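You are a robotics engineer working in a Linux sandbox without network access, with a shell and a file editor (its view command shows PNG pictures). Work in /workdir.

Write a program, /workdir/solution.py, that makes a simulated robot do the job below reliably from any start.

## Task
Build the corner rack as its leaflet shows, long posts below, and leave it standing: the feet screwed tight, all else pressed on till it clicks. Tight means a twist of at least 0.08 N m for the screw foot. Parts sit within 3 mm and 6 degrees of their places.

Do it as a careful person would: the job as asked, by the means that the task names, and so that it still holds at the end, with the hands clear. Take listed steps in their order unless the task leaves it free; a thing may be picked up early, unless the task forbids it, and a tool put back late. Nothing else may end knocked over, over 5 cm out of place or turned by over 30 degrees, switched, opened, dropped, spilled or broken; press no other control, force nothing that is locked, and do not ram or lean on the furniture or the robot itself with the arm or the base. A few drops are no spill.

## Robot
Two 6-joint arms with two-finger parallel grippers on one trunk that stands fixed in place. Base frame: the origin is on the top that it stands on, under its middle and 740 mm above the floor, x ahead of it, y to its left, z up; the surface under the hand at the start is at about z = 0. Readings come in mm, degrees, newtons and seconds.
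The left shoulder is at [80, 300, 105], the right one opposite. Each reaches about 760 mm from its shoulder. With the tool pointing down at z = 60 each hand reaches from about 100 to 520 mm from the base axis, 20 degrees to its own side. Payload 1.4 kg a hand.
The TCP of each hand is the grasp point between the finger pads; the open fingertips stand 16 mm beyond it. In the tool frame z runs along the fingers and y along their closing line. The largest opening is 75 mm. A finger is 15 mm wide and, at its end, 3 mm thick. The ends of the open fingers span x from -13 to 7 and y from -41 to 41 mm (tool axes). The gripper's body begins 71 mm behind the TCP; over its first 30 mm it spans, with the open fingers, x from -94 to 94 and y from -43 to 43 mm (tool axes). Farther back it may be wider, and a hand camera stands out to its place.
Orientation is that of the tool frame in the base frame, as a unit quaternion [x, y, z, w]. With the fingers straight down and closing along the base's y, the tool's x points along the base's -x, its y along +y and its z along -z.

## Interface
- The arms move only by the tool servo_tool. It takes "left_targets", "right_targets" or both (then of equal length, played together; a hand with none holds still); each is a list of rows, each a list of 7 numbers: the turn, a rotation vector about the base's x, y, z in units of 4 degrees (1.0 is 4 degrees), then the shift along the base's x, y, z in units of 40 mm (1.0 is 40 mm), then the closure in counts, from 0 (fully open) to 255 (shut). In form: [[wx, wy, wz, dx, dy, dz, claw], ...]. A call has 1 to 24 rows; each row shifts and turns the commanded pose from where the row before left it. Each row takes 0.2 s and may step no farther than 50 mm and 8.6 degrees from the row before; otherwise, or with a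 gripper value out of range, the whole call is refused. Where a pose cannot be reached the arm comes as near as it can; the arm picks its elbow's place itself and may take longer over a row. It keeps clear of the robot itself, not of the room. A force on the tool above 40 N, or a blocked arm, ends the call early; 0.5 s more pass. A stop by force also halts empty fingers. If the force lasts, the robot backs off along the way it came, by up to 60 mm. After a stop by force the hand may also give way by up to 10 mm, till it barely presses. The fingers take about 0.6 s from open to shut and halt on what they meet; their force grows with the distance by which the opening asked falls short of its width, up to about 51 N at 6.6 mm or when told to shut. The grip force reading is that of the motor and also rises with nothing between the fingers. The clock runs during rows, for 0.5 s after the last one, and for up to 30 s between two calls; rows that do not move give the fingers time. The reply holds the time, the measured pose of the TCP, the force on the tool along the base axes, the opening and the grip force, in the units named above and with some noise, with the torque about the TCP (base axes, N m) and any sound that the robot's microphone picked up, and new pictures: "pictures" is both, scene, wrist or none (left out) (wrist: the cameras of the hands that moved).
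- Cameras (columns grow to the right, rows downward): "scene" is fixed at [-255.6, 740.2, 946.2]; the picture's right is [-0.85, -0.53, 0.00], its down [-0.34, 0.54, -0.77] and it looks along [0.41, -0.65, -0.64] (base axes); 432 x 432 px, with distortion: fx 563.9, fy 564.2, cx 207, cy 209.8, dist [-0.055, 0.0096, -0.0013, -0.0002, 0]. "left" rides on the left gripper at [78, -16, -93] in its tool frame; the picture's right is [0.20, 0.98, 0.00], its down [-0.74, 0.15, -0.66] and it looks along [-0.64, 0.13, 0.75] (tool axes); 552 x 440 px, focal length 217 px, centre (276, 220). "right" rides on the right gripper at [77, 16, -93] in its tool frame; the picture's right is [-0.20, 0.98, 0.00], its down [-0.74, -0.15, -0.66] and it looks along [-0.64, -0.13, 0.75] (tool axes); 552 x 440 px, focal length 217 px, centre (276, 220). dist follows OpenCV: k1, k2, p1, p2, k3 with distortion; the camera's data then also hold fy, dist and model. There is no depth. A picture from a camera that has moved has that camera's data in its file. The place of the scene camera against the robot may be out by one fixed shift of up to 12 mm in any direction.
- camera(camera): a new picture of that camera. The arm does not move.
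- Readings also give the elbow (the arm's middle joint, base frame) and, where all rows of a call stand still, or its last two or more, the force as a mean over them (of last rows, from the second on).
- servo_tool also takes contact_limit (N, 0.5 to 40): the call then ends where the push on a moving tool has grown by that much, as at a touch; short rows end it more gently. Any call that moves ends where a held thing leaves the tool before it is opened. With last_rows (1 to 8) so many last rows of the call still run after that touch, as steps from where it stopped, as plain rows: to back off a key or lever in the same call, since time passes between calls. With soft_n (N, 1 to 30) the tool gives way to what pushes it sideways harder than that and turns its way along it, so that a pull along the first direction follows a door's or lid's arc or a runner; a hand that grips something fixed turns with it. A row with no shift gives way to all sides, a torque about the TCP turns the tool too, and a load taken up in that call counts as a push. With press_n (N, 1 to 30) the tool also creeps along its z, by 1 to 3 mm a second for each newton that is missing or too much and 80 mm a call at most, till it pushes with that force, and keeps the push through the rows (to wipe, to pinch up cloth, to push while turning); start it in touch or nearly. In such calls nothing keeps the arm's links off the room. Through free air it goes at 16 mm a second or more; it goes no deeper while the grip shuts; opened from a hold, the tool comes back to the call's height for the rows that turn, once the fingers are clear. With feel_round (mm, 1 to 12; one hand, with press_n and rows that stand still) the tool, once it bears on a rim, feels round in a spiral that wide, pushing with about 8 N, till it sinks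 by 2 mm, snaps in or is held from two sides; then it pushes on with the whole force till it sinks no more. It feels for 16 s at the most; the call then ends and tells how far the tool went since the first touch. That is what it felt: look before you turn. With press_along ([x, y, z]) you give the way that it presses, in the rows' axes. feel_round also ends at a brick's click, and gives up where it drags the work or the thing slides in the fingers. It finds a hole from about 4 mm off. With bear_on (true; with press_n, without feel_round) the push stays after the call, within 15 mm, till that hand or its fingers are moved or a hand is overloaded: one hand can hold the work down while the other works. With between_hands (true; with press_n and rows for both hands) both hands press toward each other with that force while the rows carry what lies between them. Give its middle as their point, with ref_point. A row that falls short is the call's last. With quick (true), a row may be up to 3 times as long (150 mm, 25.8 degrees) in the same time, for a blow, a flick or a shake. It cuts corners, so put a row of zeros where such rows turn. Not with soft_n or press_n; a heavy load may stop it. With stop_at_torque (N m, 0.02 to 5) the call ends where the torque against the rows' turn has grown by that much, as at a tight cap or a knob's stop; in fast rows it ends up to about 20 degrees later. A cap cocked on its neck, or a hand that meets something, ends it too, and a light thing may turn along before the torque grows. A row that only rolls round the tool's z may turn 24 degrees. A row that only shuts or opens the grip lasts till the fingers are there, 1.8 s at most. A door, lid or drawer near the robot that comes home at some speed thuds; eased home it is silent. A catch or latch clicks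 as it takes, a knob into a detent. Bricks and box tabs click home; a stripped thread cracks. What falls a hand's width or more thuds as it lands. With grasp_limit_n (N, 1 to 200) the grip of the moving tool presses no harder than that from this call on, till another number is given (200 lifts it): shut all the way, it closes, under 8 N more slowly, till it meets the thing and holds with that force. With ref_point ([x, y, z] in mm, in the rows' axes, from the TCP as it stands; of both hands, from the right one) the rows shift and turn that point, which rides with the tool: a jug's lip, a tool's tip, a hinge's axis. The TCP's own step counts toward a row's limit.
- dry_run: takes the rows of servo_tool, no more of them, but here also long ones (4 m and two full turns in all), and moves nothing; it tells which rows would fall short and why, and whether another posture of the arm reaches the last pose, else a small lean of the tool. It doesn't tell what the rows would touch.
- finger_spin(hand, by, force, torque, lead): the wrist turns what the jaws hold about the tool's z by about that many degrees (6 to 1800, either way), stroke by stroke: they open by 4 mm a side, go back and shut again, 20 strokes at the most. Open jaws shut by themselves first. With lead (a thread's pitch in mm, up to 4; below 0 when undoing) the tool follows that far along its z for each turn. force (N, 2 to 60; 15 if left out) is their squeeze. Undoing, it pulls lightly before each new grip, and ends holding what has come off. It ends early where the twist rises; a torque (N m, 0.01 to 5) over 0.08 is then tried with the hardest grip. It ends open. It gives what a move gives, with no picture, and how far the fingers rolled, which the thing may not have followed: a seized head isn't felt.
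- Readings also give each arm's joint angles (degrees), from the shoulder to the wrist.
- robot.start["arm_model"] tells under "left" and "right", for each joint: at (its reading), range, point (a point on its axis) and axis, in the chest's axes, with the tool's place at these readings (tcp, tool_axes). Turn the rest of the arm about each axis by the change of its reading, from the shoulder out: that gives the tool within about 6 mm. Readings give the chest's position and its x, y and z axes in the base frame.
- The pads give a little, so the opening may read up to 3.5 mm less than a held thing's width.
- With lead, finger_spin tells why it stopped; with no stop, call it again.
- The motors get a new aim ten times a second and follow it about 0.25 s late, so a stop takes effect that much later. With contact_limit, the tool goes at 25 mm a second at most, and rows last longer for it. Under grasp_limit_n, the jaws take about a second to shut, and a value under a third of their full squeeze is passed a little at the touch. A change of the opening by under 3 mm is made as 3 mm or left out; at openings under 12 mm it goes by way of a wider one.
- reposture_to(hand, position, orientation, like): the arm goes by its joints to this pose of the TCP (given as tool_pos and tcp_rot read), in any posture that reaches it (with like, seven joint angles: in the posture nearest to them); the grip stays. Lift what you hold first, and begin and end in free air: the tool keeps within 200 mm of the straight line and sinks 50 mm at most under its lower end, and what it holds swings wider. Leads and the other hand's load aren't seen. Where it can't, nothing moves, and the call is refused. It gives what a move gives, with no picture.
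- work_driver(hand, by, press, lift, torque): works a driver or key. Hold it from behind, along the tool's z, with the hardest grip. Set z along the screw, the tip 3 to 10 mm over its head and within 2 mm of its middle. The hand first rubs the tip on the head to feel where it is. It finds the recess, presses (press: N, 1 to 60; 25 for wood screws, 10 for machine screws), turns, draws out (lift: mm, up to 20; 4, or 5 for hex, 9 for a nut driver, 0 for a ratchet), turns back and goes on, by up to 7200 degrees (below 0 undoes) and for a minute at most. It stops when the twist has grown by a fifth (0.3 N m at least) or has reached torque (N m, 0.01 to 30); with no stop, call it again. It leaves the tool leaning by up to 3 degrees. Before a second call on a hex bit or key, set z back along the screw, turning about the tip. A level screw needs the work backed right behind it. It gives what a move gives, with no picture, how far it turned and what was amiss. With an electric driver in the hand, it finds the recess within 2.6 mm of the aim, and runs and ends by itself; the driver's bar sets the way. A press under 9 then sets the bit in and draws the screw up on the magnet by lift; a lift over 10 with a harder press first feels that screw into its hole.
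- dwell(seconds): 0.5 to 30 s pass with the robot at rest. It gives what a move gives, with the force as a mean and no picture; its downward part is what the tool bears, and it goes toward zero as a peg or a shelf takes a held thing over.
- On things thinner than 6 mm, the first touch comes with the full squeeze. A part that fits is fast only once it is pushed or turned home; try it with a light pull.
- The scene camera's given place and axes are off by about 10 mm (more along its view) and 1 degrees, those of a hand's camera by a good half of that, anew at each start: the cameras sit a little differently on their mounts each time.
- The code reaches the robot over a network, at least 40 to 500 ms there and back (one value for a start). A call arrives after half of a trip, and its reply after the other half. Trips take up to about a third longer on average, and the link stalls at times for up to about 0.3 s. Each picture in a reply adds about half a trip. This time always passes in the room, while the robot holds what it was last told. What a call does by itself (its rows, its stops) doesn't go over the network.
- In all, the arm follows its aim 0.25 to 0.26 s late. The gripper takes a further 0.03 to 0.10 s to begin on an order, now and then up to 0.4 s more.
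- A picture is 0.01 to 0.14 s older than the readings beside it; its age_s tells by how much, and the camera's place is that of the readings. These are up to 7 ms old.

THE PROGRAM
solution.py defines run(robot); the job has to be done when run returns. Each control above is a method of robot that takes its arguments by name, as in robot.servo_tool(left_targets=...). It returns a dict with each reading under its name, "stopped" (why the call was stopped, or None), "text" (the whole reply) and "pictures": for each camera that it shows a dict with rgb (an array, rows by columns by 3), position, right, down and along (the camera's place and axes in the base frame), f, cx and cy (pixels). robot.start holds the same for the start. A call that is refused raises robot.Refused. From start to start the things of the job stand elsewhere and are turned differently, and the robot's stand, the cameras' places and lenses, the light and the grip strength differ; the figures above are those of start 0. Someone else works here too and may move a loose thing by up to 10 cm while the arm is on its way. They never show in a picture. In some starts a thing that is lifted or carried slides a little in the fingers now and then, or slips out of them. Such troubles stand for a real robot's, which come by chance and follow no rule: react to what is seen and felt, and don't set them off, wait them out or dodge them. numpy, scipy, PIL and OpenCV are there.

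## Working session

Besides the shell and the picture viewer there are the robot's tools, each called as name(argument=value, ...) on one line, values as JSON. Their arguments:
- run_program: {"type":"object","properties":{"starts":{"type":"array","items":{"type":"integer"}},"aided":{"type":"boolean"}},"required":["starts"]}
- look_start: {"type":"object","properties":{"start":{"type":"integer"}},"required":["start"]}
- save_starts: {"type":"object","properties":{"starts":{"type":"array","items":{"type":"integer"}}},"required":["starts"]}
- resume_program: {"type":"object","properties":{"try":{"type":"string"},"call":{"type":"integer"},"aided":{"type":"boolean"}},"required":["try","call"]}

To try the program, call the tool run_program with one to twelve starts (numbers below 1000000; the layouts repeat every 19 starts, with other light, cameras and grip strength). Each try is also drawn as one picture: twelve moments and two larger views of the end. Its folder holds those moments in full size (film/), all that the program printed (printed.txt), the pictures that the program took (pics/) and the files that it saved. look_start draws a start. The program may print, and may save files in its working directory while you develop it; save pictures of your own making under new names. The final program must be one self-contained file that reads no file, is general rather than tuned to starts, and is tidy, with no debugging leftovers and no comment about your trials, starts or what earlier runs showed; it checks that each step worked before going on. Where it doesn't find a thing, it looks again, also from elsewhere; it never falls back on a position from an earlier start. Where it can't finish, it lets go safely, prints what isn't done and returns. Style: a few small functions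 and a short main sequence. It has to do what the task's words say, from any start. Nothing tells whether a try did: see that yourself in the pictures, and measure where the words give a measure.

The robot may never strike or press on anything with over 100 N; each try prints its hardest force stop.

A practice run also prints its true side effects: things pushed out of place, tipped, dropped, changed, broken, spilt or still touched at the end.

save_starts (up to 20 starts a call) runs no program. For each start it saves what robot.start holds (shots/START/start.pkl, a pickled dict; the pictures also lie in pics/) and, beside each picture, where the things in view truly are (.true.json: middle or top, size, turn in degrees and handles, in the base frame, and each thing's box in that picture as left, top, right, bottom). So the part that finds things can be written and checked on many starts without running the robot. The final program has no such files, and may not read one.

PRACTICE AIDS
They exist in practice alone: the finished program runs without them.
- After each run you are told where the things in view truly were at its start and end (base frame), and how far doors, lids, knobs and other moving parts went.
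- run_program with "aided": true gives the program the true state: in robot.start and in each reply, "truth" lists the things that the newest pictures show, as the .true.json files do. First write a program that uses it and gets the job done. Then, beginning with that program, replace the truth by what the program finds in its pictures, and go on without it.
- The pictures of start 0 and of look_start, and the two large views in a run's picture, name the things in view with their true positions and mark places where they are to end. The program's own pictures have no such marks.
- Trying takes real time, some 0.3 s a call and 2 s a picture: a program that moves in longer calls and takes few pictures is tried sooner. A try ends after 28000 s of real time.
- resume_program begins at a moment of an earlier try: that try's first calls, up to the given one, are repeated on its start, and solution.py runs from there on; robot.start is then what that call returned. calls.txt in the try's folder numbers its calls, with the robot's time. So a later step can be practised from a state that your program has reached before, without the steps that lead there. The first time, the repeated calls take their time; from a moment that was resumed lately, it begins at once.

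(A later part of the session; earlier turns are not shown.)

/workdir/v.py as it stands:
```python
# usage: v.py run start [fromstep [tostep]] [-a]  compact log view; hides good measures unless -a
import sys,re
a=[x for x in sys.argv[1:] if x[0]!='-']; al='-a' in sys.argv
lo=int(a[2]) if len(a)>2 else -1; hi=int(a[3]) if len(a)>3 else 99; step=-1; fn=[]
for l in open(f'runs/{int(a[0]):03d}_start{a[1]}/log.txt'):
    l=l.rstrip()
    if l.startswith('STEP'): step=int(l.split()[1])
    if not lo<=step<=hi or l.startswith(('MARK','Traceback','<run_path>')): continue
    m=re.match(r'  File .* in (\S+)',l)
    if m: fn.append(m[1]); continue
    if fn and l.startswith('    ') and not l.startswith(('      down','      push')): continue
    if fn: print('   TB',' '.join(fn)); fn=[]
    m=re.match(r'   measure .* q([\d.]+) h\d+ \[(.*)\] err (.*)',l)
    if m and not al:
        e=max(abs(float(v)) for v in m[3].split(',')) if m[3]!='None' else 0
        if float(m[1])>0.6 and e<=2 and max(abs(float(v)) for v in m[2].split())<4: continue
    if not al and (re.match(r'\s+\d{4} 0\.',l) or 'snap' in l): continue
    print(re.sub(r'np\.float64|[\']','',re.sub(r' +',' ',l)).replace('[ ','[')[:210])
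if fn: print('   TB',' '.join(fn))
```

```bash
cd /workdir && python3 v.py 36 47 -a | tail -80
```

```text
 measure finial q0.82 h45 [0.3 0.2 -0.3 -0.1 0.4 -0. ] err 1,-3,-1
 seek: lost [] 6
 push out finial [192.7 -442.8 10.4] 126 True [1.6 45. 0. ] [0.1 -1.1 13.5] [-0.2 -0.5 -0.9]
 measure finial q0.85 h47 [0.4 0.3 0.5 -0.9 0.8 -0.1] err -0,-3,0
 seek: lost [] 6
 push out finial [191.9 -441.4 10.4] 127 True [12.2 68.9 0. ] [-0.4 -1.1 12.9] [0. -0.5 -0.9]
 measure finial q0.83 h45 [0.3 0.3 0.8 1.1 -0.9 -0. ] err 1,-3,0
 seek: lost [] 3
 push out finial [195. -438.5 10.4] 128 True [7.8 44.3 0. ] [-0.3 -1.4 12.7] [0.1 -0.5 -0.9]
 measure finial q0.87 h48 [0.1 0.2 0.5 1.3 -0.9 -0. ] err 1,-2,-1
 seek: lost [] 6
 push out finial [198.1 -436.8 10.4] 133 False [-42.3 15.4 0. ] [23.2 -4.2 -4.1] [-0. -0.4 -0.9]
 measure finial q0.82 h56 [0.2 0.2 -0.1 0.7 0.5 -0. ] err 1,-2,-1
 seek: lost [] 9
 push out finial [172. -446.1 10.4] 137 True [39.1 58. 0. ] [-1.4 -0.6 12.5] [-0.1 -0.5 -0.9]
 measure finial q0.85 h47 [0.5 0.4 -1.4 0.8 0.2 -0. ] err 1,-3,0
 seek: lost [] 3
 push out finial [175.6 -444.9 10.4] 136 True [19.7 40.4 0. ] [-1.3 -0.5 12.3] [-0.1 -0.5 -0.9]
 measure finial q0.82 h45 [0.3 0.3 0.7 -0.8 1.8 -0. ] err 1,-3,0
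 seek: lost [] 6
 push out finial [177.8 -440.3 10.4] 138 True [21.6 66.6 0. ] [-0.5 -1.4 12.9] [0. -0.5 -0.8]
 measure finial q0.85 h46 [0.3 0.3 0.5 1.3 0.5 -0. ] err 2,-2,0
 seek: lost [] 9
the fingers cannot get round the finial; trying again
 seek: lost [] 6
 push out finial [180.1 -437.2 10.4] 141 True [13.9 42.8 0. ] [-0.9 -2.5 13.2] [-0. -0.5 -0.9]
 measure finial q0.73 h41 [-0. -0.1 0.7 0.8 0.2 -0. ] err 1,-3,-1
 seek: lost [] 6
 push out finial [180.9 -434.9 10.4] 141 True [13.9 42.8 0. ] [-0.5 -1. 14.4] [0. -0.6 -0.8]
 measure finial q0.82 h45 [0.1 0.1 1.5 1. -0.5 -0. ] err 2,-2,-1
 seek: lost [] 9
 push out finial [180.2 -436.9 10.4] 142 True [30.7 62.9 0. ] [-0.6 -2.1 14.6] [-0. -0.6 -0.8]
 measure finial q0.85 h46 [0.3 0.3 0.5 0.6 0.8 -0. ] err 1,-2,0
 seek: lost [] 6
 push out finial [179.8 -436.2 10.4] 141 True [21.6 66.6 0. ] [-0.9 -2.8 13.1] [-0. -0.5 -0.9]
 measure finial q0.84 h46 [0.1 0.2 -0.4 1.2 -1. -0. ] err 1,-3,0
 seek: lost [] 9
 push out finial [182.7 -433.1 10.4] 144 False [-22.1 11.7 0. ] [25.1 -4.2 -4.5] [0. -0.4 -0.9]
 measure finial q0.80 h55 [0.3 0.3 0.9 0.6 -0.5 -0. ] err 1,-3,0
 seek: lost [] 6
 push out finial [166.2 -433.3 10.4] 162 False [-22.1 11.7 0. ] [26.6 -5. -4.1] [-0. -0.4 -0.9]
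 measure finial q0.90 h60 [0.1 0.3 1.1 1.1 -0.8 0. ] err 1,-2,0
 seek: lost [] 9
 push out finial [146.4 -435.4 10.4] -161 True [46.8 52. 0. ] [-0.6 -1. 13.6] [-0.2 -0.5 -0.9]
 measure finial q0.81 h43 [-0.2 0.4 -0. -0.6 0.3 -0. ] err -0,-3,0
 seek: lost [] 6
 push out finial [145.9 -434.4 10.4] -161 True [41.1 18.3 0. ] [-1.1 -0.1 12.6] [-0.2 -0.4 -0.9]
 measure finial q0.89 h51 [-0. 0.3 -0.5 -0.6 -0.5 -0. ] err -1,-3,-1
 seek: lost [] 9
 push out finial [146.4 -434.7 10.4] -162 True [53.6 45. 0. ] [-1. -1.1 13.3] [-0.2 -0.4 -0.9]
 measure finial q0.81 h46 [-0.1 0.4 -0.4 -1.3 -0.2 -0. ] err -1,-2,0
 seek: lost [] 9
the fingers cannot get round the finial; trying again
 seek: lost [] 6
 push out finial [147.2 -438.8 10.4] -162 True [53.6 45. 0. ] [-1.1 -1. 13.2] [-0.1 -0.5 -0.9]
 measure finial q0.85 h46 [-0.1 0.3 -0.3 -0. 0.2 -0. ] err 0,-3,-1
 seek: lost [] 6
 push out finial [147. -438.9 10.4] -163 True [53.6 45. 0. ] [-1.2 -0.3 13.6] [-0.3 -0.5 -0.8]
 measure finial q0.89 h51 [-0.2 0.5 0.5 0.1 -0.1 -0. ] err 0,-2,-1
 seek: lost [] 6
 push out finial [146.6 -439.4 10.4] -162 True [53.6 45. 0. ] [-1. -0.8 13.4] [-0.1 -0.5 -0.9]
 measure finial q0.89 h50 [-0.1 0.4 -0.2 0.8 -0.3 -0. ] err 0,-3,-1
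 seek: lost [] 9
 push out finial [147. -438.5 10.4] -162 True [46.8 52. 0. ] [-1.3 -0.8 13.8] [-0.2 -0.5 -0.8]
 measure finial q0.92 h48 [-0.2 0.4 0.5 -0.3 -0.7 0. ] err -0,-2,0
 seek: lost [] 6
 push out finial [147.2 -440.2 10.4] -163 True [38.2 23.8 0. ] [-1.2 -0.7 13.7] [-0.2 -0.5 -0.9]
 measure finial q0.89 h50 [-0.3 0.4 0.2 -0.1 -0.1 -0. ] err 0,-2,-1
 seek: lost [finial] 3
 seek: lost [finial] 6
 seek: lost [] 12
the fingers cannot get round the finial; trying again
 seek: lost [] 6
the fingers cannot get round the finial; trying again
 seek: lost [] 6
the fingers cannot get round the finial; trying again
 seek: lost [] 6
the fingers cannot get round the finial; trying again
   TB run experiment persist persist press_on put_in take_for lay_ready free_up
```

```bash
cd /workdir && cat src/h_skills.py
```

```text
# ---------------------------------------------------------------- looking, picking and putting

RESTING, LAID_DOWN, IN_HAND = [2, 2, 4, 4, 4, 0.5], [2, 2, 12, 5, 5, 0.5], [1, 6, 1, 3, 0.5, 3]
SOCKET, PEG = 14.0, 12.0  # the depth of a socket, and the length of the peg of a foot or a finial


class Missing(Trouble):
    """A part is not where it was last seen."""

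    def __init__(self, part, what="is not where it was"):
        super().__init__(f"the {part.name} {what}")
        self.part = part


class Unreachable(Trouble):
    """The hands find no way to move a part."""


def travel(scene, arm, goal):
    """Takes an arm along a free way to the given readings."""
    arm.follow(route(scene, arm, goal))
    arm.aim = arm.aim - arm.lead / 4  # a stop leaves the robot's command some way off the aim; this wears that off


def park(scene, arm):
    goal = polar(arm, *PARKED)
    if norm(goal - arm.aim) > 3:
        travel(scene, arm, goal)


def park_both(scene):
    first, second = sorted(scene.arms, key=lambda a: -a.pose[2, 3])
    with contextlib.suppress(Trouble):
        park(scene, first)
    park(scene, second)
    park(scene, first)


def refit(scene, part, shots, doubt, axes=np.eye(4)):
    """The fit of a part, and of all that is fast with it, near its known pose; while that is poor, it is tried again from other poses."""
    group = [p for p in scene.parts if p is part or p.root is part.root and p.shape is not FOOT]
    attached = [(p.shape, inv(part.pose) @ p.pose) for p in group if p is not part]
    blockers = scene.besides(*group) + [pair for arm in {s.arm.other for s in shots} for pair in arm.body(arm.reading, arm.opening)]
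    blockers += [(SHADE, arm.pose) for arm in scene.arms if part.carrier is arm]

    def guesses():
        by_holes = trays_in(shots[0], part.middle[2]).get(part.name.split()[0]) if "tray" in part.name else None
        yield from [by_holes.pose] if by_holes and lean(inv(part.pose) @ by_holes.pose) < 30 else []
        for step in RANDOM.normal(size=(12, 6)) * doubt @ np.kron(np.eye(2), axes[:3, :3]).T * np.linspace(0, 1.5, 12)[:, None]:
            yield nudge(part.pose, step, part.shape.middle)

    best = Fit(part.shape, part.pose, shots, doubt, blockers, (6, 4, 3, 2, 1.5, 1.5), axes, attached)
    for guess in guesses() if best.quality < 0.6 else []:
        fit = Fit(part.shape, guess, shots, doubt, blockers, (10, 7, 4, 3, 2, 1.5), axes, attached)
        best = fit if fit.hits > 1.15 * best.hits else best
        if best.quality > 0.6:
            break
    best.err = truth_err(part, best.pose)  # DEV
    return best


def measure(scene, part, shots, doubt=RESTING, axes=np.eye(4)):
    """Corrects a part's pose from new pictures."""
    fit = refit(scene, part, shots, doubt, axes=axes)
    print(f"   measure {part.name} q{fit.quality:.2f} h{fit.hits}", gap(fit.pose, part.pose, part.shape.middle), "err", fit.err)  # DEV
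    if fit.quality < 0.4:
        raise Missing(part)
    part.shift_to(fit.pose if part.carrier else rested(part.shape, fit.pose))


def measure_together(scene, arm, part, tray, shots):
    """Corrects the poses of a held part and of the tray that it goes to. The other hand's camera may be a little out."""
    things, doubts = (part, tray), np.r_[IN_HAND, 1, 1, 4, 4, 4, 2, 1, 1, 1, 2.5, 2.5, 2.5]
    fits = [(k, shot, refit(scene, thing, [shot], ANY_WAY)) for k, thing in enumerate(things) for shot in shots]
    print("   together", part.name, [(k, s.arm.name[0], round(f.quality, 2), f.hits, f.err) for k, s, f in fits])  # DEV
    fits = [(k, shot, fit) for k, shot, fit in fits if fit.quality > 0.4 and fit.hits > 9]
    fits = [entry for entry in fits if entry[1].arm is arm or sum(entry[1] is shot for _, shot, _ in fits) == 2]
    for k, thing in enumerate(things):
        if not any(k == seen for seen, _, _ in fits):
            raise Missing(thing)
    axes, guesses = np.kron(np.eye(2), arm.pose[:3, :3]), [thing.pose for thing in things]
    pinch = spot(inv(part.pose), arm.pose[:3, 3])

    def unpack(x):
        held, base, slip = (x * doubts).reshape(3, 6)
        return [nudge(guesses[0], axes @ held, pinch), nudge(guesses[1], base, TRAY.middle)], nudge(np.eye(4), slip, arm.pose[:3, 3])

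    def misses(x):
        poses, slip = unpack(x)
        return np.concatenate([x] + [fit.weights @ gap(fit.pose, poses[k] if shot.arm is arm else slip @ poses[k], things[k].shape.middle)
                                     for k, shot, fit in fits])

    solution = least_squares(misses, np.zeros(18), loss="soft_l1", f_scale=2.5)
    dump("together", part=scene.parts.index(part), tray=scene.parts.index(tray), arm=arm.name, shots=[s.k for s in shots], scene=scene, out=unpack(solution.x)[0])  # DEV
    print("      ", solution.x * doubts, round(solution.cost, 1))  # DEV
    for thing, T in zip(things, unpack(solution.x)[0]):
        thing.shift_to(T)


def grasp(scene, arm, part, grip):
    """Shuts the fingers on a part in a given way."""
    arm.open_to(grip.opening)
    travel(scene, arm, arm.model.reading_for(part.pose @ grip.tool @ shift(z=-BACK)))
    measure(scene, part, [arm.look()], ANY_WAY if part.carrier is arm.other else RESTING)
    tool = part.pose @ grip.tool
    arm.settle(tool @ shift(z=-BACK / 2), 1.5)
    if arm.settle(tool, 0.9, (0, 0, 12)) > 4:
        raise Missing(part, "is not met where it was seen")
    arm.grip()
    print(f"   gripped {part.name} at {arm.opening} of {grip.width:.1f}", gap(tool, arm.pose))  # DEV
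    if not 0.4 * grip.width < arm.opening < grip.width + 3:
        raise Missing(part)
    part.grip = grip


def check_hold(scene, arm, part):
    """Makes sure that a part is still between the fingers, and sees how one that sticks far out sits there."""
    if arm.opening < 0.4 * part.grip.width:
        raise Missing(part, "has slipped out")
    if part.shape.reach > 60:
        with contextlib.suppress(Missing):
            measure(scene, part, [arm.look()], IN_HAND, arm.pose)


def fetch(scene, arm, part, grip):
    """Picks a part up."""
    if scene.held(arm):
        set_down(scene, arm, scene.held(arm), scene.held(arm).origin)
    grasp(scene, arm, part, grip)
    part.origin, part.carrier, part.offset, part.seat = part.pose, arm, inv(grip.tool), None
    arm.settle(shift(z=RISE) @ arm.pose, 4)
    check_hold(scene, arm, part)


def release(arm, opening):
    """Opens the fingers and backs the hand off along them."""
    tool = arm.pose
    arm.follow([arm.reading], 6)
    arm.open_to(opening)
    arm.glide(tool @ shift(z=-BACK))


def carry(scene, arm, part, goal):
    """Takes a held part to some way above a goal. Returns the goal, turned as the arm reaches it best."""
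    goals = goal @ equals(part.shape)
    costs = station_costs(arm, shift(z=4) @ goals @ inv(part.offset), part.grip.width, scene.obstacles(arm))
    costs += np.minimum(push_costs(arm, goals @ inv(part.offset)), 20) * (part.shape.tint is BRASS)
    if not np.isfinite(costs.min()):
        raise Trouble(f"the {part.name} cannot be put in its place as it is held")
    hovers = arm.model.reading_for(shift(z=RISE + np.linspace(0, part.shape.reach / 4, 6)) @ goals[costs.argmin()] @ inv(part.offset))
    travel(scene, arm, hovers[arm.model.room(hovers) > 2.5][-1])
    check_hold(scene, arm, part)
    return goals[costs.argmin()]


def touch_down(arm, tool, point):
    """Lowers a point of the tool on the line to a pose till it meets something. Returns how far above that it is."""
    for height, within in ((SOCKET + 9, 1.5), (SOCKET + 4, 0.8)):
        arm.settle(shift(z=height) @ tool, within, point)
    lead = arm.lead
    for height in np.arange(SOCKET, -8, -3):
        arm.follow([arm.model.reading_for(shift(z=height) @ tool) + lead], 2)
        above = gap(arm.pose, tool, point)[5]
        if above > height + 6:
            break
    print("      down", height, gap(arm.pose, tool, point), arm.read("ft_force"))  # DEV
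    return above


def set_down(scene, arm, part, goal):
    """Sets a held part down gently and sees how it lies."""
    goal = carry(scene, arm, part, goal)
    touch_down(arm, goal @ inv(part.offset), spot(part.offset, part.shape.middle))
    part.carrier, part.offset = None, goal
    release(arm, part.grip.opening)
    measure(scene, part, [arm.look()], LAID_DOWN)


def relocate(scene, part, spots, awkwardness, grips):
    """Moves a part to the best of some poses on the table; `awkwardness` tells what the next step would cost there."""
    grips = grips.only(lean(spots[0] @ grips.tool) > 130)
    spots, options = spots[scene.room_for(part, spots) > 20][:400], []
    for arm in scene.arms:
        obstacles = scene.obstacles(arm, part)
        ways = best_ways(arm, grips, part.pose, obstacles, 200)
        ways = ways.only(np.unique(np.geomspace(1, max(len(ways.style), 1), 20).astype(int))[:len(ways.style)] - 1)
        for T in spots if len(ways.style) else []:
            costs = grip_costs(arm, ways, T[None], obstacles)[0] + ways.style
            cost = costs.min() + (awkwardness(T) if np.isfinite(costs.min()) else 0)
            if np.isfinite(cost):
                options.append((cost, arm, ways.only(costs.argmin()), T))
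                if len(options) % 5 == 0:
                    break
    if not options:
        raise Unreachable(f"there is no better place for the {part.name}")
    _, arm, grip, T = min(options, key=lambda option: option[0])
    print("   relocate", part.name, arm.name, part.middle, spot(T, part.shape.middle), np.array([o[0] for o in options]))  # DEV
    fetch(scene, arm, part, grip)
    set_down(scene, arm, part, T)
    park(scene, arm)


def ways_out(scene, arm, part):
    """Free straight moves of a part toward open ground within an arm's reach, best first."""
    toward, length = grid(np.arange(0, 360, 8), [25, 45, 70, 100, 150, 220])
    paths = part.middle + arc(1, 0, toward)[:, None] * np.linspace(0, length, 16).T[..., None]
    reach = norm(paths[:, -1] - arm.base)
    worth = RANDOM.uniform(0, 3 + 3 * scene.setbacks, len(length)) - length / 12 - np.maximum(np.abs(reach - 340) - 170, 0)
    for shape, T in scene.things(part) + scene.fixtures:
        room = shape.distance(place(inv(T), paths), 100)
        worth -= np.maximum(35 - room[:, -1], 0)
        if shape.half[2] > 100:  # the hand needs more room beside a wall, most of all close to its own arm
            worth -= np.where((room[:, -1] < 30) & (reach < 230), np.inf, np.maximum(80 - room[:, -1], 0) / 2)
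        worth[room.min(1) < np.minimum(room[:, 0] - 1, 13)] = -np.inf
    order = np.argsort(-worth)[:np.isfinite(worth).sum()]
    order = order[np.sort(np.unique(toward[order], return_index=True)[1])]
    return arc(np.minimum(length[order], 70), 0, toward[order])


def plan_push(scene, arm, part, tools, move, on_top, count=700):
    """The fingertips' way, turned like one of some tools, to push a part along or else to roll it by its top; None if there is none."""
    corners, ahead = place(part.pose, part.shape.skin) - part.middle, unit(move)
    if on_top:
        spots, stroke = RANDOM.uniform([-3, -1, -2.5], [-1, 1, -1], (count, 3)) + corners[:, 2].max() * UP, 12
    else:
        spots, stroke = RANDOM.uniform([-14, -9, 3], [-6, 9, 3], (count, 3)) + [(corners @ ahead).min(), 0, corners[:, 2].min()], norm(move) + 7
    starts = tips_at(RANDOM.choice(tools, count), part.middle + place(turn(2, heading(ahead)), spots), SHUT)
    askew = np.abs(np.sin(np.radians(2 * (heading(starts[:, :3, 1]) - heading(ahead)))))
    costs = station_costs(arm, starts, SHUT, scene.obstacles(arm, *[part] * on_top)) + np.abs(spots[:, 1]) / 2 + 4 * askew
    for share in (0.3, 0.65, 1):
        possible = np.isfinite(costs)
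        costs[possible] += station_costs(arm, shift(*share * stroke * ahead) @ starts[possible], SHUT, scene.obstacles(arm, part)) / 2
    return shift(*np.outer(ahead, np.arange(0, stroke + 3, 6))) @ starts[costs.argmin()] if np.isfinite(costs.min()) else None


def push_out(scene, part):
    """Pushes a part that the fingers cannot get round some way toward open ground."""
    arm, before = min(scene.arms, key=lambda a: norm(part.middle - a.base)), part.middle
    tools = tips_at(leaning_tools(15000), part.middle + 4 * UP, SHUT)
    tools = np.vstack([tools[np.isfinite(station_costs(arm, tools, SHUT, scene.obstacles(arm, part)))], tools[:20]])
    for on_top, move in itertools.product((False, True), ways_out(scene, arm, part)):
        way = plan_push(scene, arm, part, tools, move, on_top)
        if way is not None:
            break
    else:
        raise Unreachable(f"the fingers cannot get at the {part.name}")
    print("   push out", part.name, part.middle, round(heading(part.pose[:3, 2])), on_top, move, spot(way[0], TIP) - part.middle, way[0][:3, 2])  # DEV
    arm.open_to(SHUT)
    travel(scene, arm, arm.model.reading_for(way[0] @ shift(z=-BACK)))
    measure(scene, part, [arm.look()])
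    way = shift(*(part.middle - before) * [1, 1, 0]) @ way
    for tool in np.vstack([way[0] @ shift(z=[-18, -12, -6]), way]):
        if arm.settle(tool, 2, TIP, tries=3) > 4:
            print("      blocked", gap(tool, arm.pose, TIP), arm.read("ft_force"))  # DEV
            break
    arm.follow(arm.model.reading_for(arm.pose @ shift(z=[0, -BACK / 2, -BACK])), 10)
    part.pose, part.lost = shift(*gap(way[-1], way[0])[3:]) @ part.pose, True
```

```bash
cd /workdir && cat src/k_rack.py src/l_main.py
```

```text
# ---------------------------------------------------------------- building upward

def in_sockets(name, tray, depth=SOCKET):
    return [(name, tray, shift(*socket, TRAY_HEIGHT - depth)) for socket in SOCKETS]


def on_posts(name, tray, post):
    return [(name, tray, shift(z=TRAY_HEIGHT + 2 * post.half[2] - 2 * SOCKET))]


# The leaflet's steps after the feet: the part, the tray that it goes on and its seat there.
STEPS = [*in_sockets("long post", "grey tray"), *on_posts("pink tray", "grey tray", LONG_POST),
         *in_sockets("short post", "pink tray"), *on_posts("white tray", "pink tray", SHORT_POST),
         *in_sockets("finial", "white tray", PEG), ("guard rail", "white tray", shift(RAIL_SOCKETS[0, 0], 0, TRAY_HEIGHT - PEG))]


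def foresee(scene, site, step, part=None):
    """The errands for a step, were the rack built up to it at a site."""
    with scene.imagined():
        scene.the("grey tray").pose = site
        for name, tray, seat in STEPS[:step]:
            next(p for p in scene.loose(name) if p is not part).fit(scene.the(tray), seat)
        name, tray, seat = STEPS[step]
        return errands_for(scene, [part or scene.loose(name)[0]], scene.the(tray).pose @ seat)


def lying(part, share=1.0):
    """A part set on the table the nearest useful way, with its middle over the origin; or tipped only a share of that way."""
    poses = turn(1, {TRAY: 0, TOP_TRAY: 0, FOOT: 0, RAIL: 72}.get(part.shape, 90)) @ turn(2, np.arange(0, 360, 2) * (len(equals(part.shape)) > 1))
    T = poses[np.argmax(poses[:, 2, :3] @ part.pose[2, :3])]
    rest = Rotation.align_vectors([T[2, :3]], [part.pose[2, :3]])[0].as_rotvec() * (1 - share)
    T = T @ pose(Rotation.from_rotvec(rest).as_matrix(), (0, 0, 0)) @ shift(*-part.shape.middle)
    return shift(z=-place(T, np.vstack(part.shape.pieces))[:, 2].min()) @ T


def detour_cost(errand):
    """The cost of an errand if its part is first laid down somewhere handy."""
    tools = lying(errand.part) @ errand.ways[:, None] @ errand.grips.tool
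    from_above = (lean(tools) > 158) & (clearances(fingers_at(tools, errand.grips.opening), [TABLE])[0] > 0.6)
    return errand.grips.style[from_above.any(0)].min(initial=np.inf) + (30 if lean(errand.part.pose) < 30 else 8)


def choose_site(scene):
    """Where the rack is best built: clear of the other things, and so that the hands can bring all of them."""
    tray = scene.the("grey tray")
    x, y, yaw = grid(np.arange(260, 421, 20), np.arange(-140, 21, 20), np.arange(0, 360, 15))
    sites = shift(x, y, FOOT_HEIGHT) @ turn(2, yaw) @ shift(-SOCKETS[:, 0].mean())
    outlines, crowding = place(sites, TRAY.skin[::9])[..., :2], np.hypot(x - 330, y + 50) / 100
    for part in scene.parts:
        if not part.rides_on(tray):
            apart = cKDTree(place(part.pose, part.shape.skin)[:, :2]).query(outlines)[0].min(1)
            crowding += np.where(apart < 22, 4 if part.shape in (FINIAL, RAIL) else np.inf, 0) + 60 / np.maximum(apart, 22)
    best, least = None, np.inf
    for _ in range(80):
        k = crowding.argmin()
        cost = crowding[k]
        log = []  # DEV
        for step in (11, 7, 3, 10, 9, 8):
            if cost + 2 * (step > 8) < least:
                errands = foresee(scene, sites[k], step)
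                detour = min(map(detour_cost, errands))
                cost += detour / 4 if STEPS[step][0] == "finial" else min(errands[0].cost, detour)
                log.append((round(float(errands[0].cost), 1), round(float(detour), 1)))  # DEV
            else:
                cost = np.inf
        if cost < least:
            best, least = sites[k], cost
            chosen = x[k], y[k], yaw[k], round(crowding[k], 1), round(cost, 1), log  # DEV
        crowding[np.hypot(x - x[k], y - y[k]) + 3 * np.abs(yaw - yaw[k]) < 45] = np.inf
    if best is None:
        raise Trouble("there is no room to build the rack")
    print("   site", *chosen)  # DEV
    return best


def free_up(scene, part):
    """Ways to lift a part; one that is hemmed in is first pushed out. After a setback the fingers want more room."""
    if "tray" in part.name or lean(part.pose @ equals(part.shape)).min() < 30:
        grips = grips_for(part.shape)
        return Grips(np.vstack(equals(part.shape)[:, None] @ grips.tool), *np.tile(grips[1:], len(equals(part.shape))))
    for pushes in range(9):
        grips = rough_grips(part)
        cost = min(best_ways(arm, grips, part.pose, scene.obstacles(arm, part), 1).style.min(initial=np.inf) for arm in scene.arms)
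        if cost < (6 if pushes < scene.setbacks % 2 else np.inf):
            return grips
        with contextlib.suppress(Unreachable):
            push_out(scene, part)
            park_both(scene)
            take_stock(scene, part.middle)
    raise Trouble(f"the fingers cannot get round the {part.name}")


def lay_ready(scene, errands, keep_free=()):
    """Lays a part down so that one of its errands becomes easy; where the hand cannot tip it all the way, it topples the rest."""
    part, count = errands[0].part, 2500

    def awkwardness(T):
        T = T @ inv(lying(part, share)) @ lying(part)
        in_the_way = keep_free and clearances([(part.shape, T[None])], keep_free).min() < 15
        return np.inf if in_the_way else min(errand.plan(T)[0] for errand in errands)

    grips = free_up(scene, part)
    x, y, yaw = RANDOM.uniform([130, -520, 0], [540, 260, 360], (count, 3)).T
    spots = shift(x, y) @ turn(2, yaw)
    reach = np.abs(norm(spots[:, :3, 3] - min(errands, key=detour_cost).arm.base) - 290)
    spots = spots[np.argsort(reach + norm(spots[:, :3, 3] - part.middle) / 3)]
    for share in (1, 0.75, 0.55, 0.2):
        with contextlib.suppress(Unreachable):
            return relocate(scene, part, spots @ lying(part, share), awkwardness, grips)
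    raise Trouble(f"there is no better place for the {part.name}")


def clear_site(scene, site):
    """Lays out the rail and the finials that are near the site, so that they can be fetched once the rack stands."""
    footprint = [(TRAY, shift(z=-FOOT_HEIGHT) @ site)]
    for step, part in zip((11, 8, 9, 10), scene.named("guard rail") + scene.named("finial")):
        apart = TRAY.distance(place(inv(footprint[0][1]) @ part.pose, part.shape.skin), 200).min()
        errands = foresee(scene, site, step, part) if apart < 110 else None
        if errands and (apart < 15 or errands[0].cost > 12):
            lay_ready(scene, errands, footprint)


def stand_up(scene):
    """Stands the grey tray on its feet where the rack is best built."""
    tray, site = scene.the("grey tray"), choose_site(scene)
    clear_site(scene, site)
    if lean(tray.pose) > 90:
        turn_over(scene, tray, site)
    elif norm(gap(tray.pose, site, TRAY.middle)) > 20:
        relocate(scene, tray, site[None], lambda T: 0, grips_for(TRAY))
    if lean(tray.pose) > 6:
        raise Trouble("the grey tray does not stand on its feet")


def take_for(scene, name, goal):
    """Picks up a part in a way that suits its goal, laying it down differently first if need be."""
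    for arm in filter(scene.held, scene.arms):
        return arm, scene.held(arm)
    for _ in range(3):
        errands = errands_for(scene, scene.loose(name), goal)
        if errands[0].cost < min(12 + min(map(detour_cost, errands)), 99):
            print("==", name, errands[0].arm.name, errands[0].part.middle, round(errands[0].cost, 1), "tilt", round(180 - lean(errands[0].grip.tool)))  # DEV
            fetch(scene, errands[0].arm, errands[0].part, errands[0].grip)
            return errands[0].arm, errands[0].part
        lay_ready(scene, [errand for errand in errands if errand.part is errands[0].part])
    raise Trouble(f"the {name} cannot be taken in a way that suits its place")


def line_up(scene, arm, part, tray, goal):
    """Measures a held part against the tray under it, with both hands' cameras."""
    arm.settle(shift(z=RISE) @ goal @ inv(part.offset), 3)
    shots, under = [arm.look()], np.vstack([place(p.pose, p.shape.skin) for p in scene.parts if p.root is tray.root])
    under = under[np.argsort(part.shape.distance(place(inv(goal), under), 99))[:600]]
    points = np.vstack([RANDOM.choice(place(part.pose, part.shape.skin), 30), RANDOM.choice(under, 30)])
    for reading in choose_views(scene, arm.other, points, 3, [shots[0].camera[:3, 3]]):
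        travel(scene, arm.other, reading)
        shots.append(arm.other.look())
        if min(refit(scene, thing, shots[-1:], ANY_WAY).quality for thing in (part, tray)) > 0.58:
            break
    measure_together(scene, arm, part, tray, shots)
    park(scene, arm.other)


def lower_in(arm, part, goal):
    """Lowers a held part into its sockets, with a nudge if it sticks. Returns whether it is in."""
    tool, point = goal @ inv(part.offset), spot(part.offset, push_point(part))
    if touch_down(arm, tool, point) > 6 and "tray" not in part.name:
        arm.follow([arm.leaning(arm.pose, -NUDGE * UP, point)], 3)
        print("      nudge", gap(arm.pose, tool, point), arm.read("ft_force"))  # DEV
    return gap(arm.pose, tool, point)[5] < 7.5


def put_in(scene, name, tray, seat):
    """Brings a part, sets it into its sockets and lets it go; any but a tray only when it has clicked."""
    arm, part = take_for(scene, name, tray.pose @ seat)
    seat = inv(tray.pose) @ carry(scene, arm, part, tray.pose @ seat)
    for scatter in (0, 0, 1, 1.5, 2, 2):
        line_up(scene, arm, part, tray, tray.pose @ seat)
        if lower_in(arm, part, shift(*RANDOM.normal(0, scatter, 2)) @ tray.pose @ seat) and ("tray" in name or push_till_click(arm)):
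            part.fit(tray, seat)
            release(arm, part.grip.opening)
            return part
    raise Trouble(f"the {name} does not go into its socket")


def push_point(part):
    """The point of a part that lies in the middle of its pegs or sockets."""
    lower_end = np.array([0, 0, 2 * part.shape.middle[2] * ("post" in part.name and lean(part.pose) > 90)])
    return np.r_[SOCKETS.mean(0), FLOOR_TOP] if "tray" in part.name else lower_end


def push_till_click(arm):
    """Pushes down from where the tool is and lets up again, ever harder, till a click is heard. Returns whether it was."""
    swell = np.interp(np.arange(19), [-1, 7, 10, 18], [0, 1, 1, 0])
    for force in PUSHES:
        if not arm.link.clicked:
            aims = arm.model.reading_for(arm.pose) + arm.strain(arm.pose, -force * UP, TIP) * swell[:, None]
            tool = arm.pose  # DEV
            arm.follow(aims.clip(JOINT_LOW, JOINT_HIGH))
            print("      push", force, arm.link.clicked, gap(arm.pose, tool, TIP), arm.read("ft_force"), np.abs(aims - arm.reading).max().round(1))  # DEV
    return arm.link.clicked


def press_tray(scene, tray):
    """Presses a tray onto its posts with the fingertips."""
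    options = []
    for arm in scene.arms:
        tools = shift(z=2) @ touches(arm, place(tray.pose, [push_point(tray)]), np.arange(0, 57, 8))
        costs = station_costs(arm, tools, SHUT, scene.obstacles(arm)) + 7 * push_costs(arm, tools)
        costs += RANDOM.uniform(0, scene.setbacks, len(tools))
        options.append((costs.min(), arm, tools[costs.argmin()]))
    cost, arm, tool = min(options, key=lambda option: option[0])
    if not np.isfinite(cost):
        raise Trouble(f"no hand can press on the {tray.name}")
    print("   press", tray.name, arm.name, round(cost, 1), "tilt", round(180 - lean(tool)), push_costs(arm, tool))  # DEV
    touch_down(arm, hover_over(scene, arm, tray, tool), TIP)
    push_till_click(arm)
    release(arm, SHUT)


def press_on(scene, name, tray_name, seat):
    """Does one step of the leaflet: sets a part in its place and pushes till it clicks."""
    tray = scene.the(tray_name)
    part = scene.seated(tray, seat) or put_in(scene, name, tray, seat)
    if not scene.link.clicked:
        park_both(scene)
        press_tray(scene, part)
    if not scene.link.clicked:
        raise Missing(part, "did not click")
    part.fit(tray, part.seat, fast=True)


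# ---------------------------------------------------------------- the job

def free_hand(scene, arm, for_good):
    """What a hand holds goes back to where it lay, but it keeps a part from the block; what it has dropped counts as lost."""
    part, touching = scene.held(arm), scene.free(arm, arm.reading[None])[0] < 5
    if part and arm.opening > 0.4 * part.grip.width:
        if touching:
            arm.glide(shift(z=RISE) @ arm.pose)
        if for_good or part.shape not in (FOOT, LONG_POST, SHORT_POST) or 30 < lean(part.origin) < 150:
            set_down(scene, arm, part, part.origin)
    elif part:
        part.hand_to(None)
        part.pose, part.lost = shift(z=10 - part.middle[2]) @ part.pose, True
        arm.open_to(part.grip.opening)
    elif arm.claw == 255:
        release(arm, arm.opening + SPARE)
    elif touching:
        with contextlib.suppress(Stopped):
            release(arm, arm.opening)


def free_hands(scene, for_good=False):
    """Frees both hands and takes them away."""
    for arm in sorted(scene.arms, key=lambda a: (scene.held(a) is not None, a is scene.arms[0])):
        free_hand(scene, arm, for_good)
    park_both(scene)


def level_rack(scene):
    """Takes out the lean and the height that measurements have given to the grey tray and all that is on it."""
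    grey = scene.the("grey tray")
    top = max((p for p in scene.parts if "tray" in p.name and p.root is grey), key=lambda p: p.middle[2])
    if min(lean(grey.pose), 180 - lean(grey.pose)) < 5:
        rise = (inv(grey.pose) @ top.pose)[2, 3] + FOOT_HEIGHT * (lean(grey.pose) < 90)
        top.shift_to(shift(z=rise) @ laid_flat(top.pose, TRAY))


def persist(scene, step, *arguments):
    """Does a step; after any trouble it frees the hands, looks again and takes the step up anew."""
    trouble, scene.link.clicked = None, False
    for scene.setbacks in range(7):
        try:
            if trouble:
                free_hands(scene)
                suspects = [p for p in scene.parts if p.lost] + [getattr(trouble, "part", scene.the("grey tray"))]
                take_stock(scene, suspects[0].middle)
            level_rack(scene)
            step(scene, *arguments)
            return free_hands(scene)
        except Trouble as caught:
            trouble = caught
            print(f"{trouble}; trying again")
            _tb.print_exc(file=_lf[0], limit=-4) if isinstance(trouble, Stopped) else 0  # DEV
    raise trouble


def leaflet():
    """The steps of the job in their order, each with its name."""
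    return [("foot", screw_foot)] * 3 + [("turning the grey tray over", stand_up)] + [(step[0], press_on, *step) for step in STEPS]


def run(robot):
    scene, to_do = None, leaflet()
    try:
        scene = first_stock(Link(robot))
        while to_do:
            persist(scene, *to_do[0][1:])
            to_do.pop(0)
        print("The rack stands: the feet are tight and all else has clicked home.")
    except Trouble as trouble:
        print(f"Stopping, as {trouble}. Not done: {', '.join(step[0] for step in to_do)}.")
        if scene:
            with contextlib.suppress(Trouble):
                free_hands(scene, for_good=True)
```

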